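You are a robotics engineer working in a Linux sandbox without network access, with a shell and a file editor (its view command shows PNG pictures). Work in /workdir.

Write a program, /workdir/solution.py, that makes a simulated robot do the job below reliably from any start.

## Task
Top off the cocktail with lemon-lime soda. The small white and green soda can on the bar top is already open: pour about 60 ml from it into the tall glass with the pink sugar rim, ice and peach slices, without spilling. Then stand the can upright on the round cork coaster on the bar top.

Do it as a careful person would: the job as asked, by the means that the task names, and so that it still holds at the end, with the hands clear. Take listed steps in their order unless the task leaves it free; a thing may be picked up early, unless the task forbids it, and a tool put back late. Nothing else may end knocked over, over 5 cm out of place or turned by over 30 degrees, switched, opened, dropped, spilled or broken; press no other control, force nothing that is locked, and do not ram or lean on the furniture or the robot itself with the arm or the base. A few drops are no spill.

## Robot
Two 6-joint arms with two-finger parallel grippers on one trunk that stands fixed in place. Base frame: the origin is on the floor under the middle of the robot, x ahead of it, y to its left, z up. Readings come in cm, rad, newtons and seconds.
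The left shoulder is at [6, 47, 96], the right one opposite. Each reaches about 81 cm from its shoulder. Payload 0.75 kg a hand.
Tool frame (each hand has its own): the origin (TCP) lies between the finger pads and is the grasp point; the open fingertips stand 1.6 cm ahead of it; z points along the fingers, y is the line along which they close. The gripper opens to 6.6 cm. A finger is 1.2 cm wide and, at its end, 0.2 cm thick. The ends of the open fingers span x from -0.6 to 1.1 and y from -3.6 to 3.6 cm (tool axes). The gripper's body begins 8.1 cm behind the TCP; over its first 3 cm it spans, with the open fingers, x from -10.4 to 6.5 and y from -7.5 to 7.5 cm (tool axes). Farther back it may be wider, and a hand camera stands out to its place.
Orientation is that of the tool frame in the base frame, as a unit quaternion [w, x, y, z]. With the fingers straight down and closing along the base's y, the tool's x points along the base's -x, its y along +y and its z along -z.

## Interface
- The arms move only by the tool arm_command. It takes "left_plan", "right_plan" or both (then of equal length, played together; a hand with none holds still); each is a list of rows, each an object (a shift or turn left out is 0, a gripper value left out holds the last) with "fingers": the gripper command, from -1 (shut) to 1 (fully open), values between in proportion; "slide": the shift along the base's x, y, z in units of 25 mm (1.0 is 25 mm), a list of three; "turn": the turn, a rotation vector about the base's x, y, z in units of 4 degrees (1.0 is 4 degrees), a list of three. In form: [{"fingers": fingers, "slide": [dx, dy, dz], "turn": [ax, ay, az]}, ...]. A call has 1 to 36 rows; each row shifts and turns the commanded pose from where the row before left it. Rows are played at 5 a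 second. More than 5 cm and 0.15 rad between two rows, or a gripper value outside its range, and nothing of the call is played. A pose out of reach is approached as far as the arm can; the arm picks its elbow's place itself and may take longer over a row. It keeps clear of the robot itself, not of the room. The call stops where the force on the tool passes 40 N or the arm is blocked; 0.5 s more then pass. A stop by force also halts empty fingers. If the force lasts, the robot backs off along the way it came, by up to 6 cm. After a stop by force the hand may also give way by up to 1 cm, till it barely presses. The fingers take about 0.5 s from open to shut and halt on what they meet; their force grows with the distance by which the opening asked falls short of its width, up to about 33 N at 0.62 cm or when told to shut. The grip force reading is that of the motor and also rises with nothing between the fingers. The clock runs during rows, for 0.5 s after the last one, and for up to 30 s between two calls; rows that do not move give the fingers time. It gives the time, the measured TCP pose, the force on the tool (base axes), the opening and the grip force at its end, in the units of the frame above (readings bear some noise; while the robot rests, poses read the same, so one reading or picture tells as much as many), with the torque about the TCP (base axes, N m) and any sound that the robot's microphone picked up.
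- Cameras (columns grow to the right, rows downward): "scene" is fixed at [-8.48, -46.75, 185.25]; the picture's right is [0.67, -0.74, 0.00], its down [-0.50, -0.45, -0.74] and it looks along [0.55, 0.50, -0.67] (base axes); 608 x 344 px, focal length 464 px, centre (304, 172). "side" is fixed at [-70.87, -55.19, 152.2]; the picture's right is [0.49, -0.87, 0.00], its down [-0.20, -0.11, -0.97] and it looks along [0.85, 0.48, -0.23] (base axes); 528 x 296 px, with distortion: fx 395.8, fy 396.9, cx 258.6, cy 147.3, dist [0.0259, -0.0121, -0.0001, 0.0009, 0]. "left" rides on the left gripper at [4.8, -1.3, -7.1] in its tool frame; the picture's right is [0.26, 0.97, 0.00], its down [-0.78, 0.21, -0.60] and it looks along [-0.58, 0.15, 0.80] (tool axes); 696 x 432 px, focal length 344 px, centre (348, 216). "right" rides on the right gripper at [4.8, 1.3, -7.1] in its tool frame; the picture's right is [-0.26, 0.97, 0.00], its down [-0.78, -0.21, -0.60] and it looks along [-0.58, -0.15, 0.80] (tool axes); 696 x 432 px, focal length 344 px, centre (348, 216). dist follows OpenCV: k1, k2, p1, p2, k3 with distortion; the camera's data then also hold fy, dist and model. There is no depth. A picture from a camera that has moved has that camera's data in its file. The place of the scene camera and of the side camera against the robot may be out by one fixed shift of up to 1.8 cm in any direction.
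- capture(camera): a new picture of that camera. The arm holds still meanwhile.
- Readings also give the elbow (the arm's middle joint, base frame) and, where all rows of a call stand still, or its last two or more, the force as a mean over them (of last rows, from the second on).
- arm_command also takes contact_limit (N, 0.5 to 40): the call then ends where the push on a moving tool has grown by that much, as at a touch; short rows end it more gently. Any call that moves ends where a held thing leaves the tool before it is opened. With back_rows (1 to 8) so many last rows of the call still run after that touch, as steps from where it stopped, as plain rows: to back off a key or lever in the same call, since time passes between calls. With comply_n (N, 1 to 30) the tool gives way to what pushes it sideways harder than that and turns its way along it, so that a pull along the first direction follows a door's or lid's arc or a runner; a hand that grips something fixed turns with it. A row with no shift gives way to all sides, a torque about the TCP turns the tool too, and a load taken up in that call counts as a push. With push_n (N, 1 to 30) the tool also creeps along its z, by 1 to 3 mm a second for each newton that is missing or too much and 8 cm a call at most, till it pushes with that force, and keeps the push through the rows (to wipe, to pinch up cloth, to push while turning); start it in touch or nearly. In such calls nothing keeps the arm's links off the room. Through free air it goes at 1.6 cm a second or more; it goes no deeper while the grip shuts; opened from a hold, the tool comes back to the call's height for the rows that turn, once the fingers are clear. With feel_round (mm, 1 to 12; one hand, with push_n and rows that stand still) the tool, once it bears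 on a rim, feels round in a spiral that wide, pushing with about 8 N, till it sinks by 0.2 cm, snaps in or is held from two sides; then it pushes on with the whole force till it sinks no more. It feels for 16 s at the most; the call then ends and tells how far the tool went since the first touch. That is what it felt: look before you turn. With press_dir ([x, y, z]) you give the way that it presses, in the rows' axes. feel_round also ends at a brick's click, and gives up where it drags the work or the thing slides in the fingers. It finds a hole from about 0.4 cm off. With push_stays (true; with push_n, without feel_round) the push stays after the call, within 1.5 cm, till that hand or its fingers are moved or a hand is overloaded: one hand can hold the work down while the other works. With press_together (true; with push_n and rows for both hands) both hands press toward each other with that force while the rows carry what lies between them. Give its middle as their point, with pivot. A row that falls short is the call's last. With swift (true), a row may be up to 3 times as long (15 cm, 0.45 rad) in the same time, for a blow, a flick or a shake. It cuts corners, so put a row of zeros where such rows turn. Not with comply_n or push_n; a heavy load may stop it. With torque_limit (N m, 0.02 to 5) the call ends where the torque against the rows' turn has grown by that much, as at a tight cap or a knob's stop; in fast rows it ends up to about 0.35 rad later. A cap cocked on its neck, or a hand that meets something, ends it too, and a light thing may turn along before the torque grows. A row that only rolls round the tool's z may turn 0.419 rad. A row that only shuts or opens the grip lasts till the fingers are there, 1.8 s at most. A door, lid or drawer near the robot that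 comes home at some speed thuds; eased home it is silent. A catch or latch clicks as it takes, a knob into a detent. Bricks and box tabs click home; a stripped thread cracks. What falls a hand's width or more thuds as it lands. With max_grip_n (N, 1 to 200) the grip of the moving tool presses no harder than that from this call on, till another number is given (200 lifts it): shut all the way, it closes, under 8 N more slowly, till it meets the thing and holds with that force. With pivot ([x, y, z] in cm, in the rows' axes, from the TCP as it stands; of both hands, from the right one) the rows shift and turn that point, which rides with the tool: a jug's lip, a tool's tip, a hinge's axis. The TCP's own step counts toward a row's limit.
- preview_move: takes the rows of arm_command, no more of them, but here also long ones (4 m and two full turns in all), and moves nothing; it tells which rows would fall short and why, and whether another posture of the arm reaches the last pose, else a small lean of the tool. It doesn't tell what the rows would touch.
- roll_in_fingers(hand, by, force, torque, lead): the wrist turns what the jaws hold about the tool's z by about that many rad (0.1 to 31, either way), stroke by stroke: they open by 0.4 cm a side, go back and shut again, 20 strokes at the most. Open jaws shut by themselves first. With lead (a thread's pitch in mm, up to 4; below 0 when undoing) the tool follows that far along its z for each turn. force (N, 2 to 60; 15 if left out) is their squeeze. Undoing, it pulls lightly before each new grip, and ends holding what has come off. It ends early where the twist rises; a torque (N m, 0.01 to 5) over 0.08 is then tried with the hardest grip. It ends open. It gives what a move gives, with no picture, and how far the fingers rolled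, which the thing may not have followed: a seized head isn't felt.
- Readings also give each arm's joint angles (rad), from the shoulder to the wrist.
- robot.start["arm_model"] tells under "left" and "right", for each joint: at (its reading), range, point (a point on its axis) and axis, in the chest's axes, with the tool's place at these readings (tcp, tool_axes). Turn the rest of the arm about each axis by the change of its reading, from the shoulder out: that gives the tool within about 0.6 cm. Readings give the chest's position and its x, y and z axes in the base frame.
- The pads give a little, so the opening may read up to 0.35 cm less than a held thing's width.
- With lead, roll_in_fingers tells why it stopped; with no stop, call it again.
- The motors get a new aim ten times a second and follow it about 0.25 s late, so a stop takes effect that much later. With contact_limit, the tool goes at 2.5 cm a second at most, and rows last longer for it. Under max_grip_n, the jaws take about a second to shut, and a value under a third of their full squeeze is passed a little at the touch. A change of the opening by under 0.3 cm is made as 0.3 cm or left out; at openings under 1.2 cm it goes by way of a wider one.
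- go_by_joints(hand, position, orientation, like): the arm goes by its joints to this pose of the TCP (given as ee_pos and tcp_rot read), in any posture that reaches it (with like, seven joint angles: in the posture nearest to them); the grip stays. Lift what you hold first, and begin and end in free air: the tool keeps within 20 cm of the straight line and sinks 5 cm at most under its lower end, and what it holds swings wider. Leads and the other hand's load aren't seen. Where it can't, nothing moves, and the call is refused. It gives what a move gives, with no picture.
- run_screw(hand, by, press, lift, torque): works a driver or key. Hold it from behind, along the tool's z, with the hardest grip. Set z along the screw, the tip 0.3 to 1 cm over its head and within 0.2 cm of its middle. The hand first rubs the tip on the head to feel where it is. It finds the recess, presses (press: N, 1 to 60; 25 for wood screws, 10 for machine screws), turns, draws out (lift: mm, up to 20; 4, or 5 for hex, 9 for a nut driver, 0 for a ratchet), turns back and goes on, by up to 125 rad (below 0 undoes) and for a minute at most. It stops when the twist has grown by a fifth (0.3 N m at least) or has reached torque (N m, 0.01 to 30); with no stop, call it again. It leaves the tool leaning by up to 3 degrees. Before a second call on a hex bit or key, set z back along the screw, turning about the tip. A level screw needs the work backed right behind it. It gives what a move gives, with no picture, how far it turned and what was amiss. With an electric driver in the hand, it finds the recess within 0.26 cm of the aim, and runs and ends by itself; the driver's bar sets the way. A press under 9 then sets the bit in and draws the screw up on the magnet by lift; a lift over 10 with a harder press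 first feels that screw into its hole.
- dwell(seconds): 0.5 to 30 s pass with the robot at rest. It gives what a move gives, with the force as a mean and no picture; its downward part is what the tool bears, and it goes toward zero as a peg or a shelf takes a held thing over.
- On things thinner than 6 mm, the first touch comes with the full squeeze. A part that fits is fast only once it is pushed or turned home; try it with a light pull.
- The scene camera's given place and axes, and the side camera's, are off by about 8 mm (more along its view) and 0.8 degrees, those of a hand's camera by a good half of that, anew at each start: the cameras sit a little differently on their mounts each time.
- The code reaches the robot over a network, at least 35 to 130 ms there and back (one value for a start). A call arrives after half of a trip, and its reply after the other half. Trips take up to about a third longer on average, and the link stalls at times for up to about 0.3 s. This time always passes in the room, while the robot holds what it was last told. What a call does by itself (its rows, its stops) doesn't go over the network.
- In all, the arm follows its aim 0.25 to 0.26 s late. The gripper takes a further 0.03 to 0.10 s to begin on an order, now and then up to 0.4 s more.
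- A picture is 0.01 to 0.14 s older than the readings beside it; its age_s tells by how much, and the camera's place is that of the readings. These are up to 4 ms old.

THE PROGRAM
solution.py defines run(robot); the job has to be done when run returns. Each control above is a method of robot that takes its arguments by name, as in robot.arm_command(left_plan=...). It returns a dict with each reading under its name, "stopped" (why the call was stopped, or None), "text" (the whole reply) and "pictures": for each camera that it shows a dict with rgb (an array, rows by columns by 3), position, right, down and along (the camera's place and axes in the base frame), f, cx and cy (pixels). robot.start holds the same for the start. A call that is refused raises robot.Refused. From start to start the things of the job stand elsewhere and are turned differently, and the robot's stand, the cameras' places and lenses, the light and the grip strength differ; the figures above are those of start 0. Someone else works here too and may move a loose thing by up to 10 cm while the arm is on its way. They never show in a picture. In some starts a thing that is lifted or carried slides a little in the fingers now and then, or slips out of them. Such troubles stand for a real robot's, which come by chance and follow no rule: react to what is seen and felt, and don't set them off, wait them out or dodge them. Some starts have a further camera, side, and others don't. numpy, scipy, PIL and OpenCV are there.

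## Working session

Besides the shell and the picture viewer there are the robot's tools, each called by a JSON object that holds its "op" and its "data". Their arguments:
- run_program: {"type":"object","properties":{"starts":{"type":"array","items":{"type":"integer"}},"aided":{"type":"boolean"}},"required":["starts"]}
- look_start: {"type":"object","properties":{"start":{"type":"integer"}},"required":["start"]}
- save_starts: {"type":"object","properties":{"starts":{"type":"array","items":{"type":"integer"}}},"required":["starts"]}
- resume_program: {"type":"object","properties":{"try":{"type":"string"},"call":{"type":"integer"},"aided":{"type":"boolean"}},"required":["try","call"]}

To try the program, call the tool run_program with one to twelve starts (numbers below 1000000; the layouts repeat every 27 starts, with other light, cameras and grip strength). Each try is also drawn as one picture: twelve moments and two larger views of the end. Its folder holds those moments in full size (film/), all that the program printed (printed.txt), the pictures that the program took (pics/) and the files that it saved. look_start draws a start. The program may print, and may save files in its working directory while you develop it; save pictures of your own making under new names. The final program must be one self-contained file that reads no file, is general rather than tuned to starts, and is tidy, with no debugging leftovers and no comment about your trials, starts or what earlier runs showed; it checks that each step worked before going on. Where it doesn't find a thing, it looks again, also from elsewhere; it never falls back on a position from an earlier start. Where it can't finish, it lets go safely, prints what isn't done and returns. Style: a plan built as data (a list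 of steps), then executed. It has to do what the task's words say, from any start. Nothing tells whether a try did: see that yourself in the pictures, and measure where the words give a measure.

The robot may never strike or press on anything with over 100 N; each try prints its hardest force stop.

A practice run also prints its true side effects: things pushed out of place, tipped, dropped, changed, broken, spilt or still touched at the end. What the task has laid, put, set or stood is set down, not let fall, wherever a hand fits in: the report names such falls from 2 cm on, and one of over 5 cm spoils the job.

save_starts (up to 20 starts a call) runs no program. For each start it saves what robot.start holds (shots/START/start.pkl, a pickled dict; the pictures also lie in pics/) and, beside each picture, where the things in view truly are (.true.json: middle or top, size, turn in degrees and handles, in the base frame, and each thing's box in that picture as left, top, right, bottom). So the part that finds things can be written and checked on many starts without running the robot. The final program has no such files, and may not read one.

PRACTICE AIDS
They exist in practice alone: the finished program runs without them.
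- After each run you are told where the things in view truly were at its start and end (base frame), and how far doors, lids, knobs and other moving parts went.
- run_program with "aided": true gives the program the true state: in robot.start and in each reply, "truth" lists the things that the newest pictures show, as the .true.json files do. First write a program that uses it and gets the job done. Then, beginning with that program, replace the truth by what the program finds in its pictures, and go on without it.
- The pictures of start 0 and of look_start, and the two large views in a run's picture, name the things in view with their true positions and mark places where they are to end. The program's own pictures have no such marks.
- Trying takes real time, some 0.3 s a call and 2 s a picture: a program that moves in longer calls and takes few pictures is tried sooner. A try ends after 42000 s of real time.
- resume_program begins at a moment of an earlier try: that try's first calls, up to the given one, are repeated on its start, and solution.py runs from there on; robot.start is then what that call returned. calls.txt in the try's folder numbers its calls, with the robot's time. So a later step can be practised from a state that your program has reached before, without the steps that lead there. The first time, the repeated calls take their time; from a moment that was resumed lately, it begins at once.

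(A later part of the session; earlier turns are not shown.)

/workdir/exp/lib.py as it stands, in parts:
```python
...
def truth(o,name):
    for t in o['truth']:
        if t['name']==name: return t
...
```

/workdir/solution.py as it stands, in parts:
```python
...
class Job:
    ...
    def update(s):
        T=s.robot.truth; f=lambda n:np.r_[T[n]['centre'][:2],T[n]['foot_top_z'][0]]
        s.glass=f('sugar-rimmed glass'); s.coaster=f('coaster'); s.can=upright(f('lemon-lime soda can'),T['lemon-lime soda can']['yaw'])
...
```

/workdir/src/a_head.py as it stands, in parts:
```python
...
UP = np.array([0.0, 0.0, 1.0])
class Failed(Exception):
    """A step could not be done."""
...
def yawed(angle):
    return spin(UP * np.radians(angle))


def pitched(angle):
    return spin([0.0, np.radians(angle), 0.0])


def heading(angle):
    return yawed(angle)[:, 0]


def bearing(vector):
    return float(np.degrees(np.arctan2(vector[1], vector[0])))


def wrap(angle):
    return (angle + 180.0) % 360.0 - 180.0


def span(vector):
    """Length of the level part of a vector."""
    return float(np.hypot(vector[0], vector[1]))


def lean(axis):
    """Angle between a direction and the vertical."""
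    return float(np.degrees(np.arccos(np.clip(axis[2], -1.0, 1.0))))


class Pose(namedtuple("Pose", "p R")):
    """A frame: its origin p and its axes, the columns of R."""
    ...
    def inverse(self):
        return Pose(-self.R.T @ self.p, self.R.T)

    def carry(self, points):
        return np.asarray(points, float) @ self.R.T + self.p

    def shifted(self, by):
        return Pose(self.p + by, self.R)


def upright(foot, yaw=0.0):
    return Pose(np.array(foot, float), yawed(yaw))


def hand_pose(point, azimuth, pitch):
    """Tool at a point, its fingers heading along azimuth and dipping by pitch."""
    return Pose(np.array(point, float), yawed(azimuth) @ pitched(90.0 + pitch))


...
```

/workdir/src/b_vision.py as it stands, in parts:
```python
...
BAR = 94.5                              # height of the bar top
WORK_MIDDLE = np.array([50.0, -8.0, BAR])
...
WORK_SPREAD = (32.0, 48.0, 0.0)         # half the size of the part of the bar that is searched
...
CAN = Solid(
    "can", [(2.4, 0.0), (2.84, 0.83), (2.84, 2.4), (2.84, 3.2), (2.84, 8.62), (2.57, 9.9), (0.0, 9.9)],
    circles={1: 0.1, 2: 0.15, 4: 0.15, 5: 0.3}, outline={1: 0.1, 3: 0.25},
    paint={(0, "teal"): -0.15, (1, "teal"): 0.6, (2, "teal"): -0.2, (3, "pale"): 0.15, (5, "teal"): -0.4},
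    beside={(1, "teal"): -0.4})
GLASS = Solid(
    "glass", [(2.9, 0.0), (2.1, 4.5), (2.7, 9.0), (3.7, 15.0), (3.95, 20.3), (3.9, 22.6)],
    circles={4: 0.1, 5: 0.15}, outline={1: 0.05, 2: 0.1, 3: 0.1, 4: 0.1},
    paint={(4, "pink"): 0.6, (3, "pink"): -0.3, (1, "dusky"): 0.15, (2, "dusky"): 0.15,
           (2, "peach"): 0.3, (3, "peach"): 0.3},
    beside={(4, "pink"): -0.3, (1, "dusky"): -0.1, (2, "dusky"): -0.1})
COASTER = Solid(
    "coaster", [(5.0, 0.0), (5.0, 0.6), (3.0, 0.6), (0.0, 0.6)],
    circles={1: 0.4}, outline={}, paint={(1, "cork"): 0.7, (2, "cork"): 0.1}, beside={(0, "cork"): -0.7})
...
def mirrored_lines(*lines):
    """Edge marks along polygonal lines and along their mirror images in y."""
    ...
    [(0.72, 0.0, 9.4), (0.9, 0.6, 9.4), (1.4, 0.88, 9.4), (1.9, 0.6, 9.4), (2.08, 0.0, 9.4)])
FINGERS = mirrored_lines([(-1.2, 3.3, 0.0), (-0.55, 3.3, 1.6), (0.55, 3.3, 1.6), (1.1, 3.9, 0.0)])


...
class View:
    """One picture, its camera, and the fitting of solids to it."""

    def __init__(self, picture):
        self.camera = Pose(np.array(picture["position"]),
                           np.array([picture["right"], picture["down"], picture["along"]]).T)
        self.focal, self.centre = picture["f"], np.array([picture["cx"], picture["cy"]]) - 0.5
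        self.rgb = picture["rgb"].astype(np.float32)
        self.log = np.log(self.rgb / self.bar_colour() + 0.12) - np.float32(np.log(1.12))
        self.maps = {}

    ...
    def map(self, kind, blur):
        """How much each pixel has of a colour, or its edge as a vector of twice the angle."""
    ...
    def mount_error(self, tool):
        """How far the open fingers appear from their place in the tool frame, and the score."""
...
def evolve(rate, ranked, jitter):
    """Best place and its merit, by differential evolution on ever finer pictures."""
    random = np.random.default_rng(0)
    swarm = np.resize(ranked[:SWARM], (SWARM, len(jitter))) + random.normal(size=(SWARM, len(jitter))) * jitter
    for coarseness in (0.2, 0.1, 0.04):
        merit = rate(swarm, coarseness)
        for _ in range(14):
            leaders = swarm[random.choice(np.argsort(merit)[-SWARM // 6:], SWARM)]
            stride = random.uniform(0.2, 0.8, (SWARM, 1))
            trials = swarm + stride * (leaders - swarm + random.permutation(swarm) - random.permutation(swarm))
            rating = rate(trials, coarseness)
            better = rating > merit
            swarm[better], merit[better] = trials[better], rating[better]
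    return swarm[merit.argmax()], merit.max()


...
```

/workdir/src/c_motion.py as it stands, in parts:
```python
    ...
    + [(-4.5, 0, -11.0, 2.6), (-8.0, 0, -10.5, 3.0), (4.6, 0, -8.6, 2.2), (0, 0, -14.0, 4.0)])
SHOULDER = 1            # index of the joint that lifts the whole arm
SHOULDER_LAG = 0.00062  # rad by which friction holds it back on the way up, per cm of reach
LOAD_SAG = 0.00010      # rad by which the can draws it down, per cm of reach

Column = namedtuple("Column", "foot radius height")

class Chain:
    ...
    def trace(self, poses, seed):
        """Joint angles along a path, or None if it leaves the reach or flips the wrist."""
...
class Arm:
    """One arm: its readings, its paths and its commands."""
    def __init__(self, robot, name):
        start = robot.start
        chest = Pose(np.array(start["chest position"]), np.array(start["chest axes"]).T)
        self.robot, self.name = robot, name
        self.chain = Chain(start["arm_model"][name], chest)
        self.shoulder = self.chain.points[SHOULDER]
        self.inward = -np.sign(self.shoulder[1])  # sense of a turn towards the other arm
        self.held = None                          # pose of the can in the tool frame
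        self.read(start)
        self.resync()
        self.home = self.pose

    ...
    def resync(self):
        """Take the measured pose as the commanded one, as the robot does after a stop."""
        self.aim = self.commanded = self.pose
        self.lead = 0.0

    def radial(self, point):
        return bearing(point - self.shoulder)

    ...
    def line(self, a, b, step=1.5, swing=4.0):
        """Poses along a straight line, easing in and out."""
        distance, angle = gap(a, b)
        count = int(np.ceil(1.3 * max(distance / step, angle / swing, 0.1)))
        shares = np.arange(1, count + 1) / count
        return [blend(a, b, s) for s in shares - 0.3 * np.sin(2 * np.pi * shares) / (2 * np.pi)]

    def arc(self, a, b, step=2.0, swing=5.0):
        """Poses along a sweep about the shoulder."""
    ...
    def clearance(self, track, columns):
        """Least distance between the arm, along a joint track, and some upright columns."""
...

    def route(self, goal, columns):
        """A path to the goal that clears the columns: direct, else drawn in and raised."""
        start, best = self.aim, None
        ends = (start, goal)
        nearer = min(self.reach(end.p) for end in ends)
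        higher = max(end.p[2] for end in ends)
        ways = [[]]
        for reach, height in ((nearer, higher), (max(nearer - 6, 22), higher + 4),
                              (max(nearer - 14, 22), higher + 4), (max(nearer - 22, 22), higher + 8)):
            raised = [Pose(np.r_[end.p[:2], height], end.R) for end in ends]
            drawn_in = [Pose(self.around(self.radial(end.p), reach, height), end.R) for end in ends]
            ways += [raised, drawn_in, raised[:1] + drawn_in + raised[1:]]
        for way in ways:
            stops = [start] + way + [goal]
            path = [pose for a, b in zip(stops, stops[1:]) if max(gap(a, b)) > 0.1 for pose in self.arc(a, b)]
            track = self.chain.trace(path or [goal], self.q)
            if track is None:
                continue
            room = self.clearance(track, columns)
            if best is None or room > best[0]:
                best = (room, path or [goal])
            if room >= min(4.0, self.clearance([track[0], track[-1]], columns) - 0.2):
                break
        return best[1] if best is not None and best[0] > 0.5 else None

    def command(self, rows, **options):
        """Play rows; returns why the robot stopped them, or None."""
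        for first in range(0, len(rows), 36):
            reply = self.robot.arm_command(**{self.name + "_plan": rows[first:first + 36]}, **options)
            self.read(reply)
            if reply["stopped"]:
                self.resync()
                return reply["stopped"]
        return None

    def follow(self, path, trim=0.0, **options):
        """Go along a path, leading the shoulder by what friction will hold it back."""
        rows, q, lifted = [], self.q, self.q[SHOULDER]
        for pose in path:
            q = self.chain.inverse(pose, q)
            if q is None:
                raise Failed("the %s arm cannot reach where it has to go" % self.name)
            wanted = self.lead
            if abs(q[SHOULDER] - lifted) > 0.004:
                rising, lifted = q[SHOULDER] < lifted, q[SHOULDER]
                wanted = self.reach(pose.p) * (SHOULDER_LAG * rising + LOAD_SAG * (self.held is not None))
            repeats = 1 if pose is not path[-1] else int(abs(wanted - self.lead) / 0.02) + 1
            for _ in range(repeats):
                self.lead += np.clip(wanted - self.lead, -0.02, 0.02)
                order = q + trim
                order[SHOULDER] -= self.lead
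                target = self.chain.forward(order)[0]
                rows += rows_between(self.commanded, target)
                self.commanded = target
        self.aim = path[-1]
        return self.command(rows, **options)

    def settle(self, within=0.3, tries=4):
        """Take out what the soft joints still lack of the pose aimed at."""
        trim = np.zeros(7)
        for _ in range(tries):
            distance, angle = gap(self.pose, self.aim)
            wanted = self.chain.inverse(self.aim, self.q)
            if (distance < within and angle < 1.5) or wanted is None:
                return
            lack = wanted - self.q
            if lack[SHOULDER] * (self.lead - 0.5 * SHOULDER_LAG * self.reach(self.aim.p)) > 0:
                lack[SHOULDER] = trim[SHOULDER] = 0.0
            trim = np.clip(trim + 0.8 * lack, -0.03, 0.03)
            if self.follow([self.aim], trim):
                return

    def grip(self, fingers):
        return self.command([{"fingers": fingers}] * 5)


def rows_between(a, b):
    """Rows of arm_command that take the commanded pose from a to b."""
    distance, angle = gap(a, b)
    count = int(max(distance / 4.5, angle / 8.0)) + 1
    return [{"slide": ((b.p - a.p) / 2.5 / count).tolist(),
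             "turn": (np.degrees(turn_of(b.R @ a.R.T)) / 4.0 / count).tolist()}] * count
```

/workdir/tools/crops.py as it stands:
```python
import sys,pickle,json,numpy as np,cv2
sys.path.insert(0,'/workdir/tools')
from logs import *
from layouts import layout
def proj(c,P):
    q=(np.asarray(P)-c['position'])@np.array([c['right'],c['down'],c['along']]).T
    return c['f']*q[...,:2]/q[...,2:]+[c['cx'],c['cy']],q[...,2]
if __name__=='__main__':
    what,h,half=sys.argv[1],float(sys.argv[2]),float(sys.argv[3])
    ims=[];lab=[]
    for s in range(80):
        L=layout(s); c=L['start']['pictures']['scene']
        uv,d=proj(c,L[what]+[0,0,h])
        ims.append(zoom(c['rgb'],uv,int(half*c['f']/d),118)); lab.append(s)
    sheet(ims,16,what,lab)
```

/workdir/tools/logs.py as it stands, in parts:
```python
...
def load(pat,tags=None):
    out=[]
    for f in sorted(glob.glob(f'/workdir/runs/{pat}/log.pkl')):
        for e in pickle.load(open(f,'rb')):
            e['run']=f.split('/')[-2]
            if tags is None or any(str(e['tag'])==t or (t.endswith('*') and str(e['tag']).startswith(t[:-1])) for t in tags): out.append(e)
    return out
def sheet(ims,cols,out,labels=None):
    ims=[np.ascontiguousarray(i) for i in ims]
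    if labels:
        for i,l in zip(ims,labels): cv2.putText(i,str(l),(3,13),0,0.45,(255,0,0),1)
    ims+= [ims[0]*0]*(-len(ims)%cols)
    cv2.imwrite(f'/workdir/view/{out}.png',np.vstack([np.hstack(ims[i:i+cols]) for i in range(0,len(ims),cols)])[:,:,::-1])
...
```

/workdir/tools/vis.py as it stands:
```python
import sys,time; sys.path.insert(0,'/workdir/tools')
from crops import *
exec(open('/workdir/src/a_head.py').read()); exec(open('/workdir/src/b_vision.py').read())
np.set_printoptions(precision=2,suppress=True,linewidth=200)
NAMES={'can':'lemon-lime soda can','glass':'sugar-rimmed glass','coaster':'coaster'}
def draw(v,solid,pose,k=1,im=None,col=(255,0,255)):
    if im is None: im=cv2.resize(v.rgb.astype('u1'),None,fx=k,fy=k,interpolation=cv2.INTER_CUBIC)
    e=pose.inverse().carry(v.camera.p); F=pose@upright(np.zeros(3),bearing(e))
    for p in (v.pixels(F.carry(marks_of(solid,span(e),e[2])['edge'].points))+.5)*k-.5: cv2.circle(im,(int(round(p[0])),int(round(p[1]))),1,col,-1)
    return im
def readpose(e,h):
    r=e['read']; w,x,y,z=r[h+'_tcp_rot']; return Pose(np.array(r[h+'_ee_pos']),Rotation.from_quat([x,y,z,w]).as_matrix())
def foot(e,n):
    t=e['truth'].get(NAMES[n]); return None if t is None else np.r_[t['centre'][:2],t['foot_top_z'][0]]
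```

```bash
cd /workdir && python - <<'E'
s=open('src/b_vision.py').read()
s=s.replace('''FINGERS = mirrored_lines([(-1.2, 3.3, 0.0), (-0.55, 3.3, 1.6), (0.55, 3.3, 1.6), (1.1, 3.9, 0.0)])''',
'''FINGERS = mirrored_lines(
    [(-0.7, 3.3, 0.0), (-0.45, 3.3, 1.6), (0.45, 3.3, 1.6)], [(0.45, 3.82, 1.6), (0.92, 4.1, 0.0)])''')
s=s.replace('''    def __init__(self, picture):
        self.camera = Pose(np.array(picture["position"]),''','''    def __init__(self, picture, shift=0.0):
        self.camera = Pose(np.array(picture["position"]) + shift,''')
open('src/b_vision.py','w').write(s)
s=open('src/c_motion.py').read()
s=s.replace('''        self.held = None                          # pose of the can in the tool frame
''','''        self.held = None                          # pose of the can in the tool frame
        self.offset = np.zeros(3)                 # where this arm finds a thing, less its mapped place
        self.mount = np.zeros(3)                  # its camera's true place less the given one, tool axes
''')
s=s.replace('''            self.read(reply)
            if reply["stopped"]:
                self.resync()
                return reply["stopped"]
        return None
''','''            self.read(reply)
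            if reply["stopped"]:
                self.resync()
            if self.held is not None and self.opening < LEAST_GRIP:
                self.held = None
                raise Failed("the can slipped out of the fingers")
            if reply["stopped"]:
                raise Failed("the %s arm was stopped: %s" % (self.name, reply["stopped"]))
''').replace('"""Play rows; returns why the robot stopped them, or None."""','"""Play rows, and fail if they are stopped or the can is lost."""')
s=s.replace("        return self.command(rows, **options)\n","        self.command(rows)\n").replace("def follow(self, path, trim=0.0, **options):","def follow(self, path, trim=0.0):")
s=s.replace("def command(self, rows, **options):","def command(self, rows):").replace("rows[first:first + 36]}, **options)","rows[first:first + 36]})")
s=s.replace('''            if self.follow([self.aim], trim):
                return

    def grip(self, fingers):
        return self.command([{"fingers": fingers}] * 5)
''','''            self.follow([self.aim], trim)

    def move(self, goal, step=1.5):
        self.follow(self.line(self.aim, goal, step))

    def grip(self, fingers):
        self.command([{"fingers": fingers}] * 5)

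    def touch_down(self, deepest):
        """Sink in small steps until the hand stays behind, because what it holds stands."""
        lag = self.pose.p[2] - self.aim.p[2]
        for _ in range(int(deepest / 0.4)):
            self.follow([self.aim.shifted(-0.4 * UP)])
            behind = self.pose.p[2] - self.aim.p[2]
            lag = min(lag, behind)
            if behind > max(lag, 0.0) + 0.7:
                return
        raise Failed("the can did not come to stand")
''')
s=s.replace("Column = namedtuple","LEAST_GRIP = 4.8        # opening below which the fingers are not round the can\n\nColumn = namedtuple").replace("per cm of reach\n\nLEAST","per cm of reach\nLEAST")
s=s.replace('''    def route(self, goal, columns):''','''    def route(self, goal, columns, margin=5.0):''').replace("min(4.0, self.clearance","min(margin, self.clearance")
open('src/c_motion.py','w').write(s)
E
cat > src/d_job.py <<'E'


# ---------------------------------------------------------------- the job

AMOUNT = 60.0
RIM = 22.6                              # height of the glass
LIP = np.array([2.5, 0.0, 9.9])         # where the soda leaves the can, in the can's frame
GRIP_HEIGHT = 5.3
POUR_PITCH, TURN_PITCH = 30.0, 48.0     # dip of the fingers in a grasp to pour, and to turn the can
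MOUTH_ASIDE = 78.0                      # turn from the fingers' heading to the mouth, for pouring
FOUND = {"can": 0.62, "glass": 0.6, "coaster": 0.5}   # least score of a true find

# The lip's way over the glass: tilt of the can, distance before the middle, height over the rim.
POUR_WAY = np.array([(0, 9.0, 5.0), (14, 6.0, 5.6), (25, 2.2, 6.3), (32, 1.5, 6.2), (40, 1.2, 5.6),
                     (50, 1.0, 4.9), (60, 1.0, 4.3), (75, 1.0, 4.0)])

# A viewpoint: turn from the arm's own direction, distance, and dip of the line of sight.
LID_VIEWS = [(0, 24, 48), (0, 27, 42), (0, 31, 36), (25, 27, 42), (-25, 27, 42), (0, 36, 32)]
GLASS_VIEWS = [(0, 29, 8), (0, 33, 8), (-15, 33, 8), (0, 37, 8), (0, 42, 8), (0, 48, 8)]
COASTER_VIEWS = [(0, 29, 32), (0, 34, 30), (20, 32, 32), (-20, 32, 32), (0, 40, 28), (0, 46, 26)]


class Job:
    """What is known of the bar, and the actions and checks that the plan is made of."""

    def __init__(self, robot):
        self.robot = robot
        self.hand, self.eye = Arm(robot, "right"), Arm(robot, "left")
        self.places = {}      # foot of each thing, as the scene camera maps it
        self.can = None       # pose of the standing can as the pouring hand sees it, x to its mouth
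        self.towards = None   # heading of the pour
        self.poured = 0.0

    # ---- looking

    def view(self, arm):
        picture = self.robot.capture(camera=arm.name)["pictures"][arm.name]
        return View(picture, arm.pose.R @ arm.mount)

    def where(self, solid, arm):
        return self.places[solid.name] + arm.offset

    def columns(self, arm, can=True):
        columns = [Column(self.where(GLASS, arm), 4.0, RIM + 2.0)] if "glass" in self.places else []
        if can and self.hand.held is None and "can" in self.places:
            columns.append(Column(self.where(CAN, arm), 2.9, 10.0))
        return columns

    def survey(self, solids):
        """Map what the scene camera shows of the solids; returns those."""
        view, shown = View(self.robot.capture(camera="scene")["pictures"]["scene"]), []
        for solid in solids:
            known = solid.name in self.places
            pose, score = view.find(solid, upright(self.places[solid.name] if known else WORK_MIDDLE),
                                    (13, 13, 0) if known else WORK_SPREAD)
            if score > FOUND[solid.name]:
                self.places[solid.name] = pose.p
                shown.append(solid)
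        return shown

    def travel(self, arm, goal):
        path = arm.route(goal, self.columns(arm))
        if path is None:
            raise Failed("the %s arm has no clear way" % arm.name)
        arm.follow(path)

    def face(self, arm, target, viewpoints, angle):
        """Go to the first clear viewpoint; the target then lies angle degrees off the fingers' line."""
        for turn, distance, dip in viewpoints:
            pose = hand_pose(target, arm.radial(target) - arm.inward * turn, dip + angle)
            pose = pose.shifted(-pose.R @ (LENS + distance * pitched(-angle) @ UP))
            path = arm.route(pose, self.columns(arm))
            if path and arm.clearance(arm.chain.trace(path, arm.q)[-1:], self.columns(arm)) > 6.0:
                arm.follow(path)
                arm.settle(1.0, 2)
                return
        raise Failed("the %s arm has no clear viewpoint" % arm.name)

    def sight(self, arm, solid, height, viewpoints, angle):
        """Find a thing from close by, and with it the arm's offset from the map."""
        for first in range(3):
            self.face(arm, self.where(solid, arm) + height * UP, viewpoints[first:], angle)
            view = self.view(arm)
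            mapped = self.survey([GLASS, solid] if solid is not GLASS else [GLASS])
            pose, score = view.find(solid, upright(self.where(solid, arm)), (13, 13, 4), 4)
            if score > FOUND[solid.name] + 0.1:
                if solid in mapped or span(pose.p - self.where(solid, arm)) < 4.0:
                    arm.offset = pose.p - self.places[solid.name]
                self.places[solid.name] = pose.p - arm.offset
                return view, pose
        del self.places[solid.name]
        raise Failed("the %s is not where it was" % solid.name)

    def find_things(self):
        self.survey([GLASS, CAN, COASTER])
        self.hand, self.eye = sorted((self.hand, self.eye), key=lambda arm: max(map(arm.reach, self.places.values())))

    # ---- taking and leaving the can

    def read_lid(self):
        for first in range(3):
            view, pose = self.sight(self.hand, CAN, 7.0, LID_VIEWS[first:], 28)
            self.can, lead = view.mouth(pose)
            if lead > 0.08:
                return
        raise Failed("the can's mouth cannot be made out")

    def grasp_pose(self, azimuth, pitch, back):
        """Tool pose for a grasp of the standing can, back cm before it."""
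        level = self.can @ upright(np.zeros(3), -bearing(self.can.R[:, 0]))
        return level @ hand_pose(GRIP_HEIGHT * UP + (0.5 - back) * heading(azimuth), azimuth, pitch)

    def free_azimuths(self, pitch):
        """Headings from which the can may be grasped with room to spare."""
        arm, free = self.hand, []
        for turn in range(-20, 71, 5):
            azimuth = arm.radial(self.can.p) - arm.inward * turn
            before, grasp = (self.grasp_pose(azimuth, pitch, back) for back in (9.0, 0.0))
            seed = arm.chain.trace(arm.arc(arm.aim, before.shifted(10 * UP), 6, 15), arm.q)
            track = seed and arm.chain.trace([before.shifted(5 * UP), before, grasp, grasp.shifted(3 * UP)], seed[-1])
            if track and arm.clearance(track, self.columns(arm, can=False)) > 3.0 and (pitch > 40 or abs(turn) >= 20):
                free.append(azimuth)
        if not free:
            raise Failed("there is no room to grasp the can")
        return np.array(free)

    def grasp(self, azimuth, pitch):
        """Close in on the can, looking at every stop, and shut the fingers on it."""
        arm = self.hand
        self.travel(arm, self.grasp_pose(azimuth, pitch, 9.5).shifted(8 * UP))
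        for back, raised, allowed in ((9.5, 2.5, 4.5), (5.5, 0.0, 2.0), (4.0, 0.0, 1.0)):
            arm.move(self.grasp_pose(azimuth, pitch, back).shifted(raised * UP))
            arm.settle(0.3 + 0.2 * raised)
            view = self.view(arm)
            if raised:
                error, score = view.mount_error(arm.pose)
                if score > 0.55:
                    arm.mount = arm.mount - error
                    view.camera = view.camera.shifted(-arm.pose.R @ error)
            seen, score = view.find(CAN, self.can, (5, 5, 3) if raised else (3, 3, 1.5), 4 if raised else 2)
            if score < 0.85 or span(seen.p - self.can.p) > allowed:
                self.back_off(9.5 - back)
                raise Failed("the can is not where it was")
            arm.offset = arm.offset + seen.p - self.can.p
            self.can = seen
        arm.move(self.grasp_pose(azimuth, pitch, 0.0), 0.7)
        arm.settle()
        arm.grip(-1)
        if arm.opening < LEAST_GRIP:
            self.let_go()
            raise Failed("the fingers missed the can")
        held = arm.pose.inverse() @ self.can
        arm.held = held.shifted([0.0, -held.carry(GRIP_HEIGHT * UP)[1], 0.0])

    def back_off(self, distance):
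        arm = self.hand
        arm.move(arm.aim.shifted(-distance * heading(bearing(arm.aim.R[:, 2])) + UP), 1.0)
        arm.move(arm.aim.shifted(8 * UP))

    def let_go(self):
        arm = self.hand
        if arm.held is not None:
            self.can, arm.held = arm.pose @ arm.held, None
            self.places["can"] = np.r_[(self.can.p - arm.offset)[:2], BAR]
        arm.grip(1)
        self.back_off(8.0)

    def turn_can(self, angle):
        """Turn the can where it stands, by as much of the angle as one grasp allows."""
        arm, free = self.hand, self.free_azimuths(TURN_PITCH)
        angle = np.clip(angle, -np.ptp(free), np.ptp(free))
        middle = np.clip(arm.radial(self.can.p) - arm.inward * 25, free.min() + abs(angle) / 2, free.max() - abs(angle) / 2)
        self.grasp(middle - angle / 2, TURN_PITCH)
        arm.move(arm.aim.shifted(2.5 * UP), 0.7)
        lifted = arm.aim @ arm.held
        arm.follow([lifted @ upright(np.zeros(3), turn) @ arm.held.inverse()
                    for turn in np.linspace(0.0, angle, int(abs(angle) / 3) + 2)[1:]])
        arm.move(arm.aim.shifted(-1.2 * UP), 0.5)
        arm.touch_down(5.0)
        self.let_go()

    def take_for_pouring(self):
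        arm = self.hand
        for _ in range(4):
            self.read_lid()
            wanted = bearing(self.can.R[:, 0]) - arm.inward * MOUTH_ASIDE
            free = self.free_azimuths(POUR_PITCH)
            nearest = free[np.abs(wrap(free - wanted)).argmin()]
            if abs(wrap(nearest - wanted)) <= 10:
                self.grasp(nearest, POUR_PITCH)
                arm.move(arm.aim.shifted(6 * UP), 0.8)
                return
            easiest = free[np.abs(free - arm.radial(self.can.p) + arm.inward * 35).argmin()]
            self.turn_can(wrap(easiest - wanted))

    # ---- pouring

    def pouring_pose(self, tilt):
        """Tool pose that puts the can's lip on its way over the glass."""
        before, height = (np.interp(tilt, POUR_WAY[:, 0], POUR_WAY[:, k]) for k in (1, 2))
        lip = self.where(GLASS, self.hand) + (RIM + height) * UP - before * heading(self.towards)
        axes = yawed(self.towards) @ pitched(tilt)
        return Pose(lip - axes @ LIP, axes) @ self.hand.held.inverse()

    def choose_heading(self):
        """Pick a heading of the pour in which the arm can go through the whole tilt."""
        arm = self.hand
        for turn in (35, 25, 45, 15, 55, 5, -10):
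            self.towards = arm.radial(self.where(GLASS, arm)) + arm.inward * (MOUTH_ASIDE - turn)
            way = [self.pouring_pose(tilt) for tilt in range(0, 86, 5)]
            path = arm.route(way[0], self.columns(arm))
            if path and arm.chain.trace(path + way + [pose.shifted(2 * UP) for pose in way[::-1]], arm.q):
                return
        raise Failed("the arm cannot tilt the can over the glass")

    def observe(self, solid, pose, spread, sway):
        """Look at a standing thing and the held can together, and correct the hand's offset."""
        view, arm = self.view(self.eye), self.hand
        seen, score = view.find(solid, pose, (1, 1, 1), 1)
        if score < FOUND[solid.name]:
            raise Failed("the %s is not where it was" % solid.name)
        felt = arm.pose @ arm.held
        can, score = view.find(CAN, seen @ felt.shifted(-self.where(solid, arm)), spread, sway)
        can = seen.inverse() @ can
        return view, seen, can, score
E
sed -i 's/^SHOULDER = 1 /LENS = np.array([4.8, 0.0, -7.1])       # the hand camera, roughly, in the tool frame\nSHOULDER = 1 /' src/c_motion.py
cat > src/dev_log.py <<'E'


# ---- development only
import pickle as _pk, traceback as _tb
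np.set_printoptions(precision=2, suppress=True, linewidth=160)
_N={'can':'lemon-lime soda can','glass':'sugar-rimmed glass','coaster':'coaster'}
class Spy:
    def __init__(s, robot):
        s._r = robot; s.start = robot.start; s.Refused = robot.Refused; s.log = []; s.tag = ''; s.last = robot.start; s.n = 0; s.notes = {}
        s.truth = {t['name']: t for t in robot.start.get('truth', [])}; s.now={}; s.out=open('dev.txt','w')
    def say(s,*a): print(s.n,*a,file=s.out,flush=True)
    def __getattr__(s, name):
        f = getattr(s._r, name)
        def call(**k):
            o = f(**k); s.n += 1
            if name == 'capture':
                s.now = {t['name']: t for t in o.get('truth', []) if t['name'] in _N.values()}
                s.truth.update(s.now)
                s.log.append(dict(tag=s.tag, n=s.n, cam=k['camera'], pic=o['pictures'][k['camera']], truth=s.now, notes=dict(s.notes), fits=[],
                                  read={a: b for a, b in s.last.items() if a not in ('pictures', 'text', 'truth', 'arm_model')}))
            elif 'clock' in o:
                s.last = o
                odd = [l for l in o['text'].split('\n') if not l.startswith(('left', 'right', 'chest', 'clock'))]
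                if odd or o['stopped']: s.say('  CALL', o['stopped'], odd)
            return o
        return call
    def save(s): _pk.dump(s.log, open('log.pkl', 'wb'))
    def true(s,n):
        t=s.now.get(_N[n]); return None if t is None else np.array(t['centre'])
def instrument(spy):
    def tagged(cls,name):
        f=getattr(cls,name)
        def g(self,*a,**k):
            old=spy.tag; spy.tag=name; spy.say('>',name,*[round(float(x),1) for x in a if isinstance(x,(int,float))])
            try: return f(self,*a,**k)
            except Failed as e: spy.say('  FAILED',name,e); raise
            finally: spy.tag=old
        setattr(cls,name,g)
    for n in ('find_things','search','read_lid','grasp','turn_can','let_go','line_up','pour','stand_on_coaster','clear_hands','can_on_coaster','set_down_anywhere'):
        if hasattr(Job,n): tagged(Job,n)
    find=View.find
    def f(self,solid,guess,spread,sway=0.):
        p,sc=find(self,solid,guess,spread,sway); t=spy.true(solid.name); mid=p.carry(UP*solid.profile[-1][1]/2)
        spy.log[-1]['fits'].append((solid.name,tuple(p),sc,tuple(guess),spread,sway,tuple(self.camera)))
        spy.say('  ',spy.log[-1]['cam'],solid.name,'%.2f'%sc,'moved',p.p-guess.p,'lean %.0f'%lean(p.R[:,2]),*([] if t is None else ['err',mid-t,'tilt',spy.now[_N[solid.name]]['tilt']])); return p,sc
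    View.find=f
    mouth=View.mouth
    def m(self,can):
        p,lead=mouth(self,can); spy.say('   mouth %.0f lead %.2f'%(bearing(p.R[:,0]),lead),spy.now.get(_N['can'],{}).get('yaw')); return p,lead
    View.mouth=m
    me=View.mount_error
    def e(self,tool):
        r=me(self,tool); spy.say('   mount',r[0],'%.2f'%r[1]); return r
    View.mount_error=e
    td=Arm.touch_down
    def t(self,deepest):
        z=self.aim.p[2]; l=self.pose.p[2]-z
        try: td(self,deepest)
        finally: spy.say('   touch sank %.1f lag %.2f -> %.2f'%(z-self.aim.p[2],l,self.pose.p[2]-self.aim.p[2]),spy.last[self.name+'_contact_force'])
    Arm.touch_down=t
    gr=Arm.grip
    def g(self,x):
        gr(self,x); spy.say('   grip',x,self.opening,self.pose.p-self.aim.p)
    Arm.grip=g
E
cat > exp/e7.py <<'E'
def run(robot):
    robot=Spy(robot); instrument(robot)
    try:
        j=Job(robot); j.find_things(); A=j.hand
        for _ in range(3):
            try: j.take_for_pouring(); break
            except Failed as e: print(e)
        j.choose_heading(); j.travel(A,j.pouring_pose(0)); A.settle()
        robot.tag='eye'
        mid=j.where(GLASS,j.eye)
        view,G=j.sight(j.eye,GLASS,15,GLASS_VIEWS,34)
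        j.face(j.eye,G.p+15*UP-2*heading(j.towards),GLASS_VIEWS,34)
        G,sc=j.view(j.eye).find(GLASS,upright(G.p),(4,4,3),4)
        last=0
        for tilt in [0,0,14,25,30,34,38,42,45,48,51,54,57,60,63,66,69,72]:
            robot.tag='p%d'%tilt
            A.follow([j.pouring_pose(t) for t in np.linspace(last,tilt,int((tilt-last)/1.5)+2)[1:]]); last=tilt
            if tilt<31: A.settle()
            else: robot.dwell(seconds=1.0)
            robot.notes=dict(felt=tuple(A.pose@A.held),G=j.where(GLASS,A),towards=j.towards,tilt=tilt)
            view,G,can,sc=j.observe(GLASS,G,(4,4,3) if tilt==0 else (1.5,1.5,1.5),4)
            felt=A.pose@A.held; mid=4.95*UP
            t=robot.true('can'); g=robot.true('glass')
            if t is not None and g is not None:
                rel=t-g+11.3*UP
                robot.say('REL',tilt,'seen-true',can.carry(mid)-rel,'tilt seen %.1f felt %.1f true %d'%(lean(can.R[:,2]),lean(felt.R[:,2]),robot.now[_N['can']]['tilt']),'felt-true',felt.carry(mid)-j.where(GLASS,A)-rel)
                A.offset=felt.carry(mid)-rel-j.places['glass']
        robot.tag='back'
        A.follow([j.pouring_pose(t) for t in np.linspace(last,0,25)[1:]]); j.view(j.eye)
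    except Exception: _tb.print_exc()
    finally: robot.save()
E
cat > mk.sh <<'E'
#!/bin/sh
cd /workdir && cat src/a_head.py src/b_vision.py src/c_motion.py src/d_job.py "$@" > solution.py && python -c "import solution"
E
chmod +x mk.sh && ./mk.sh src/dev_log.py exp/e7.py
```

```text
(no output)
```

{"op": "run_program", "data": {"starts": [1,17], "aided": true}}

```text
start 1: the program ran to its end; ended at 160 s after 107 calls; force stops 0; side effects: soda is still touched; picture: runs/012_start1/film.png
truly, at the start (base frame, cm): lemon-lime soda can middle [35.7, -16.2, 99.4], turned 162.0 degrees; sugar-rimmed glass middle [54.4, -16.2, 105.8], turned 90.0 degrees; coaster middle [45.5, 4.7, 94.8], turned -95.0 degrees; pour spout middle [56.0, -51.8, 124.6], turned 114.0 degrees; peach vodka bottle middle [56.0, -51.8, 108.8], turned 114.0 degrees; paper straw middle [57.0, 46.3, 105.3], turned 166.0 degrees; paper straw middle [57.2, 44.9, 105.3], turned -165.0 degrees; paper straw middle [57.3, 47.1, 105.3], turned 154.0 degrees; paper straw middle [57.8, 47.9, 105.3], turned 143.0 degrees; paper straw middle [57.8, 43.8, 105.3], turned -132.0 degrees; paper straw middle [58.5, 48.5, 105.3], turned 130.0 degrees; paper straw middle [59.8, 48.9, 105.3], turned 96.0 degrees; pint glass middle [60.1, 45.9, 102.0], turned 90.0 degrees; paper straw middle [61.8, 43.4, 105.3], turned -46.0 degrees; paper straw middle [62.5, 44.0, 105.3], turned -35.0 degrees; pour spout middle [61.0, -62.0, 125.2], turned 114.0 degrees
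truly, at the end (base frame, cm): lemon-lime soda can middle [52.9, -27.2, 117.2], turned 82.0 degrees; sugar-rimmed glass middle [54.4, -16.2, 105.8], turned 90.0 degrees; coaster middle [45.5, 4.7, 94.8], turned -95.0 degrees; ice cube middle [53.7, -14.9, 116.6], turned 97.0 degrees; pour spout middle [56.0, -51.8, 124.6], turned 114.0 degrees; peach vodka bottle middle [56.0, -51.8, 108.8], turned 114.0 degrees; twist-off cap middle [71.5, -50.5, 117.1], turned 120.0 degrees; ice cube middle [58.5, 21.6, 100.1], turned 48.0 degrees; ice cube middle [61.1, 20.3, 99.2], turned 108.0 degrees; plain tall glass middle [73.0, 8.5, 105.8], turned 90.0 degrees; peach bellini bottle middle [71.5, -50.5, 105.8], turned 120.0 degrees; ice cube middle [63.5, 21.0, 101.2], turned 84.0 degrees; ice cube middle [61.4, 23.7, 99.3], turned 106.0 degrees; ice cube middle [67.2, 20.6, 101.5], turned 123.0 degrees; pour spout middle [61.0, -62.0, 125.2], turned 114.0 degrees; ice cube middle [60.4, 26.7, 99.4], turned -135.0 degrees
truly, parts that move: ring pull turns from 0 (shut) to 85 (open) degrees: -0 at the start, -0 to -0 on the way, -0 at the end

start 17: the program ran to its end; ended at 107 s after 82 calls; force stops 0; side effects: soda is still touched; picture: runs/012_start17/film.png
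truly, at the start (base frame, cm): lemon-lime soda can middle [45.6, -27.8, 99.4], turned 129.0 degrees; sugar-rimmed glass middle [54.4, -11.2, 105.8], turned 90.0 degrees; coaster middle [31.0, 10.7, 94.8], turned -164.0 degrees; ring pull middle [46.1, -28.5, 104.2], turned to -0.0 degrees (shut 0.0, open 85.0); pour spout middle [56.0, -46.8, 124.6], turned 114.0 degrees; peach vodka bottle middle [56.0, -46.8, 108.8], turned 114.0 degrees; paper straw middle [57.2, 49.9, 105.3], turned -165.0 degrees; paper straw middle [57.3, 52.1, 105.3], turned 154.0 degrees; paper straw middle [57.8, 48.8, 105.3], turned -132.0 degrees; paper straw middle [57.8, 52.9, 105.3], turned 143.0 degrees; paper straw middle [58.5, 53.5, 105.3], turned 130.0 degrees; paper straw middle [59.8, 53.9, 105.3], turned 96.0 degrees; paper straw middle [61.8, 48.4, 105.3], turned -46.0 degrees; pint glass middle [60.1, 50.9, 102.0], turned 90.0 degrees; pour spout middle [61.0, -57.0, 125.2], turned 114.0 degrees; paper straw middle [62.5, 49.0, 105.3], turned -35.0 degrees
truly, at the end (base frame, cm): lemon-lime soda can middle [56.0, -22.2, 118.0], turned 107.0 degrees; sugar-rimmed glass middle [54.4, -11.2, 105.8], turned 90.0 degrees; coaster middle [31.0, 10.7, 94.8], turned -164.0 degrees; ring pull middle [56.6, -23.3, 122.7], turned to -0.0 degrees (shut 0.0, open 85.0); ice cube middle [55.1, -12.6, 113.8], turned 88.0 degrees; ice cube middle [53.7, -9.9, 116.6], turned 97.0 degrees; ice cube middle [52.4, -10.7, 113.9], turned 84.0 degrees; ice cube middle [55.4, -9.7, 113.8], turned 85.0 degrees; pour spout middle [56.0, -46.8, 124.6], turned 114.0 degrees; twist-off cap middle [71.5, -45.5, 117.1], turned 120.0 degrees; peach vodka bottle middle [56.0, -46.8, 108.8], turned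 114.0 degrees; peach bellini bottle middle [71.5, -45.5, 105.8], turned 120.0 degrees; plain tall glass middle [73.0, 13.5, 105.8], turned 90.0 degrees; pour spout middle [61.0, -57.0, 125.2], turned 114.0 degrees; ice cube middle [61.4, 28.7, 99.3], turned 106.0 degrees; ice cube middle [60.4, 31.7, 99.4], turned -135.0 degrees
truly, parts that move: ring pull turns from 0 (shut) to 85 (open) degrees: -0 at the start, -0 to -0 on the way, -0 at the end; scored flap turns from 0 (shut) to 80 (open) degrees: 80 at the start, 80 to 80 on the way, 80 at the end
```

```bash
cd /workdir; cat runs/012_start1/printed.txt; cat runs/012_start1/dev.txt | cut -c1-170; cat runs/012_start17/printed.txt; grep -E "REL|CALL|FAIL|touch" runs/012_start17/dev.txt
```

```text
0 > find_things
1    scene glass 0.81 moved [ 5.48 -9.75  0.  ] lean 0 err [ 1.08 -1.55  0.  ] tilt 0
1    scene can 0.62 moved [-14.11  -9.05   0.  ] lean 0 err [ 0.19 -0.85  0.05] tilt 0
1    scene coaster 0.95 moved [-4.11 12.19  0.  ] lean 0 err [ 0.39 -0.51  0.  ] tilt 0
1 > read_lid
4    scene glass 0.82 moved [-0.01 -0.14  0.  ] lean 0 err [ 1.07 -1.69  0.  ] tilt 0
4    scene can 0.65 moved [ 0.06 -0.01  0.  ] lean 0 err [ 0.24 -0.85  0.05] tilt 0
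4    scene can 1.16 moved [-0.81  0.4  -0.26] lean 2 err [-0.6  -0.3  -0.21] tilt 0
4    mouth 168 lead 0.33 162.0
4 > turn_can -78.8
4 > grasp 60.6 48.0
7    mount [ 0.58  0.39 -0.09] 0.87
7    right can 1.28 moved [0.39 0.42 0.17] lean 3 err [-0.29  0.21 -0.05] tilt 0
10    right can 1.32 moved [0.15 0.18 0.08] lean 2 err [-0.2   0.26  0.03] tilt 0
13    right can 1.32 moved [ 0.09 -0.01  0.03] lean 3 err [-0.13  0.24  0.06] tilt 0
16    grip -1 5.47 [-0.05  0.02 -0.04]
24    touch sank 2.0 lag 0.12 -> 1.08 [1.3, 5.6, 15.6]
24 > let_go
25    grip 1 6.56 [-0.05  0.    1.09]
27 > read_lid
30    scene glass 0.82 moved [ 0.01 -0.02  0.  ] lean 0 err [ 1.08 -1.71  0.  ] tilt 0
30    scene can 0.57 moved [-0.35  0.51  0.  ] lean 0 err [ 0.28 -0.79  0.05] tilt 0
30    scene can 1.16 moved [-0.31  0.05 -0.21] lean 2 err [ 0.09 -0.11 -0.15] tilt 0
30    mouth 87 lead 0.33 84.0
30 > grasp 11.3 30.0
33    mount [-0.02  0.   -0.01] 0.82
33    right can 1.36 moved [0.23 0.26 0.91] lean 4 err [0.11 0.19 0.76] tilt 0
36    right can 1.29 moved [ 0.08  0.   -0.05] lean 5 err [0.15 0.25 0.7 ] tilt 0
39    right can 1.30 moved [ 0.04 -0.06 -0.06] lean 5 err [0.19 0.2  0.65] tilt 0
42    grip -1 5.34 [ 0.11 -0.03 -0.02]
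49    scene glass 0.68 moved [-0.11  0.01  0.  ] lean 0 err [ 0.97 -1.69  0.  ] tilt 0
49    scene glass 1.05 moved [ 0.6  -0.79  0.33] lean 1 err [ 1.43 -2.38  0.33] tilt 0
51    left glass 1.09 moved [ 0.47 -0.21  0.05] lean 3 err [ 1.62 -2.27  0.36] tilt 0
55    left glass 1.08 moved [ 0.05 -0.04  0.03] lean 3 err [ 1.65 -2.32  0.39] tilt 0
55    left can 1.10 moved [-0.51  1.33 -0.55] lean 2 err [ 0.1  -0.34 -0.17] tilt 4
55 REL 0 seen-true [-1.11  1.57 -0.86] tilt seen 4.3 felt 0.3 true 4 felt-true [-0.78  0.52 -0.37]
57    left glass 1.06 moved [-0.13  0.05 -0.01] lean 3 err [ 1.53 -2.21  0.38] tilt 0
57    left can 1.13 moved [-1.    1.35 -0.93] lean 1 err [ 0.18 -0.66 -0.1 ] tilt 4
57 REL 0 seen-true [-0.94  1.11 -0.81] tilt seen 3.3 felt 0.2 true 4 felt-true [ 0.02 -0.    0.02]
60    left glass 1.08 moved [ 0.17 -0.06  0.03] lean 3 err [ 1.67 -2.33  0.41] tilt 0
60    left can 1.00 moved [-1.15  1.42 -0.84] lean 15 err [ 0.04 -0.48 -0.06] tilt 11
60 REL 14 seen-true [-1.15  1.4  -0.67] tilt seen 13.1 felt 14.2 true 11 felt-true [0.04 0.04 0.05]
63    left glass 1.13 moved [-0.08  0.15 -0.01] lean 3 err [ 1.56 -2.15  0.39] tilt 0
63    left can 0.74 moved [-1.05  1.5  -0.81] lean 24 err [-0.15 -0.36 -0.01] tilt 22
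63 REL 25 seen-true [-1.11  1.26 -0.51] tilt seen 21.5 felt 25.0 true 22 felt-true [-0.02  0.01  0.07]
66    left glass 1.11 moved [-0.03 -0.11  0.02] lean 4 err [ 1.55 -2.1   0.41] tilt 0
66    left can 0.77 moved [-1.23  1.46 -1.05] lean 29 err [-0.18 -0.15 -0.24] tilt 27
66 REL 30 seen-true [-1.15  1.22 -0.82] tilt seen 25.8 felt 30.1 true 27 felt-true [-0.01  0.06 -0.07]
69    left glass 1.10 moved [-0.07 -0.   -0.01] lean 4 err [ 1.46 -2.18  0.41] tilt 0
69    left can 0.71 moved [-0.97  1.5  -1.11] lean 31 err [-0.04 -0.42 -0.22] tilt 31
69 REL 34 seen-true [-0.9   1.14 -0.77] tilt seen 28.9 felt 33.8 true 31 felt-true [-0.07 -0.02  0.  ]
72    left glass 1.11 moved [ 0.14 -0.03  0.03] lean 4 err [ 1.55 -2.2   0.44] tilt 0
72    left can 0.76 moved [-1.12  1.49 -1.08] lean 35 err [-0.22 -0.34 -0.17] tilt 35
72 REL 38 seen-true [-1.12  1.22 -0.73] tilt seen 32.7 felt 37.6 true 35 felt-true [-0.05  0.04 -0.02]
75    left glass 1.11 moved [ 0.29 -0.18 -0.02] lean 4 err [ 1.79 -2.38  0.42] tilt 0
75    left can 0.77 moved [-1.02  1.5  -1.15] lean 40 err [-0.13 -0.41 -0.23] tilt 39
75 REL 42 seen-true [-1.2   1.32 -0.76] tilt seen 37.5 felt 41.7 true 39 felt-true [-0.    0.04  0.03]
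78    left glass 1.13 moved [ 0.07 -0.11  0.04] lean 4 err [ 1.84 -2.44  0.45] tilt 0
78    left can 0.77 moved [-0.69 -0.08 -0.8 ] lean 46 err [ 0.65 -1.93 -0.02] tilt 42
78 REL 45 seen-true [-0.43 -0.2  -0.71] tilt seen 43.3 felt 44.6 true 42 felt-true [ 0.03 -0.04 -0.02]
81    left glass 1.11 moved [-0.25  0.34 -0.05] lean 4 err [ 1.6  -2.17  0.41] tilt 0
81    left can 0.83 moved [-1.22  1.36 -1.07] lean 46 err [-0.19 -0.34 -0.17] tilt 45
81 REL 48 seen-true [-1.07  1.2  -0.69] tilt seen 43.6 felt 47.7 true 45 felt-true [-0.07  0.08  0.  ]
84    left glass 1.13 moved [ 0.13 -0.19 -0.01] lean 4 err [ 1.76 -2.35  0.4 ] tilt 0
84    left can 0.82 moved [-1.35  1.46 -1.17] lean 48 err [-0.15 -0.55 -0.19] tilt 48
84 REL 51 seen-true [-1.22  1.18 -0.71] tilt seen 45.6 felt 50.5 true 48 felt-true [ 0.07 -0.04  0.  ]
87    left glass 1.10 moved [ 0.15 -0.24  0.07] lean 4 err [ 1.91 -2.58  0.48] tilt 0
87    left can 0.80 moved [-0.5   0.11 -0.95] lean 54 err [ 0.64 -1.87 -0.03] tilt 51
87 REL 54 seen-true [-0.56  0.05 -0.71] tilt seen 51.5 felt 53.8 true 51 felt-true [0.03 0.02 0.05]
90    left glass 1.10 moved [-0.25  0.21 -0.04] lean 4 err [ 1.69 -2.24  0.43] tilt 0
90    left can 0.91 moved [-1.41  1.47 -1.39] lean 54 err [-0.29 -0.17 -0.24] tilt 53
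90 REL 57 seen-true [-1.3   1.25 -0.84] tilt seen 51.1 felt 56.3 true 53 felt-true [-0.05 -0.    0.03]
93    left glass 1.10 moved [ 0.06 -0.09  0.05] lean 5 err [ 1.72 -2.31  0.48] tilt 0
93    left can 0.86 moved [-1.4   1.46 -1.36] lean 58 err [-0.25 -0.11 -0.24] tilt 57
93 REL 60 seen-true [-1.25  1.35 -0.89] tilt seen 54.6 felt 59.6 true 57 felt-true [ 0.    0.08 -0.06]
96    left glass 1.10 moved [ 0.01  0.1  -0.03] lean 5 err [ 1.7  -2.24  0.44] tilt 0
96    left can 0.89 moved [-1.35  1.35 -1.36] lean 60 err [-0.25 -0.2  -0.23] tilt 60
96 REL 63 seen-true [-1.18  1.21 -0.83] tilt seen 57.1 felt 62.6 true 60 felt-true [ 0.03  0.05 -0.04]
99    left glass 1.11 moved [ 0.11 -0.01  0.03] lean 5 err [ 1.75 -2.23  0.47] tilt 0
99    left can 0.79 moved [-1.44  1.45 -1.5 ] lean 63 err [-0.48 -0.12 -0.21] tilt 63
99 REL 66 seen-true [-1.39  1.25 -0.82] tilt seen 60.5 felt 65.8 true 63 felt-true [-0.09 -0.05  0.1 ]
102    left glass 1.07 moved [0.   0.03 0.03] lean 5 err [ 1.66 -2.16  0.49] tilt 0
102    left can 0.80 moved [-1.09  1.18 -1.44] lean 66 err [-0.31 -0.16 -0.26] tilt 66
102 REL 69 seen-true [-0.98  1.08 -0.92] tilt seen 62.7 felt 68.7 true 66 felt-true [ 0.01  0.05 -0.11]
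105    left glass 1.09 moved [ 0.14 -0.05 -0.01] lean 5 err [ 1.84 -2.21  0.47] tilt 0
105    left can 0.76 moved [-1.09  1.09 -1.5 ] lean 69 err [-0.21 -0.26 -0.2 ] tilt 69
105 REL 72 seen-true [-1.09  1.   -0.86] tilt seen 66.0 felt 71.9 true 69 felt-true [-0.04  0.01  0.03]
30 REL 0 seen-true [-0.85  1.31 -0.64] tilt seen 3.3 felt 0.5 true 5 felt-true [-0.38 -1.2   0.33]
32 REL 0 seen-true [-0.76  1.   -0.68] tilt seen 2.6 felt 0.1 true 5 felt-true [0.03 0.08 0.04]
35 REL 14 seen-true [-1.02  1.2  -0.57] tilt seen 12.0 felt 14.3 true 12 felt-true [ 0.05 -0.12  0.26]
38 REL 25 seen-true [-1.19  1.09 -0.62] tilt seen 21.6 felt 24.9 true 22 felt-true [-0.14 -0.02  0.08]
41 REL 30 seen-true [-1.18  1.11 -0.67] tilt seen 24.7 felt 30.3 true 28 felt-true [ 0.   -0.02  0.09]
44 REL 34 seen-true [-1.06  1.22 -0.79] tilt seen 28.5 felt 33.6 true 31 felt-true [ 0.01 -0.    0.01]
47 REL 38 seen-true [-1.06  1.26 -0.85] tilt seen 32.9 felt 37.9 true 35 felt-true [ 0.   0.1 -0. ]
50 REL 42 seen-true [-1.09  1.21 -0.91] tilt seen 36.1 felt 41.8 true 39 felt-true [-0.13  0.01  0.13]
53 REL 45 seen-true [-1.17  1.23 -0.94] tilt seen 38.9 felt 44.9 true 42 felt-true [0.06 0.03 0.05]
56 REL 48 seen-true [-0.97  1.21 -0.98] tilt seen 41.2 felt 47.7 true 45 felt-true [-0.01  0.01 -0.04]
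59 REL 51 seen-true [-0.86  0.97 -0.82] tilt seen 44.9 felt 51.0 true 48 felt-true [-0.07  0.01  0.06]
62 REL 54 seen-true [-1.05  1.1  -0.85] tilt seen 47.6 felt 53.6 true 51 felt-true [-0.01  0.03  0.09]
65 REL 57 seen-true [-1.15  1.35 -0.94] tilt seen 51.2 felt 57.0 true 54 felt-true [ 0.01  0.03 -0.1 ]
68 REL 60 seen-true [-1.27  1.34 -0.86] tilt seen 54.4 felt 59.8 true 57 felt-true [-0.04 -0.01  0.1 ]
71 REL 63 seen-true [-1.03  1.06 -0.86] tilt seen 58.0 felt 62.8 true 60 felt-true [-0.02  0.09 -0.07]
74 REL 66 seen-true [-1.23  1.13 -0.87] tilt seen 61.6 felt 65.7 true 63 felt-true [-0.06 -0.    0.09]
77 REL 69 seen-true [-0.69  0.48 -1.02] tilt seen 66.3 felt 68.9 true 66 felt-true [-0.07  0.04 -0.02]
80 REL 72 seen-true [-1.21  1.15 -0.97] tilt seen 67.2 felt 71.4 true 69 felt-true [-0.02 -0.01  0.06]
```

```bash
cd /workdir && cat > /tmp/p.py <<'E'
import sys; sys.path.insert(0,'/workdir/tools')
from vis import *
L=load('012*',['p0','p25','p45','p63']); ims=[];lab=[]
S={'can':CAN,'glass':GLASS,'coaster':COASTER}
for e in [L[1],L[2],L[3],L[6],L[8],L[9]]:
    v=View(e['pic']); im=None
    for n,p,sc,*_ in e['fits']: im=draw(v,S[n],Pose(*p),1.5,im)
    ims.append(im[::-1,::-1][:,220:830]); lab.append(e['run']+e['tag'])
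sheet(ims,3,'a',lab)
E
python /tmp/p.py
```

```text
(no output)
```

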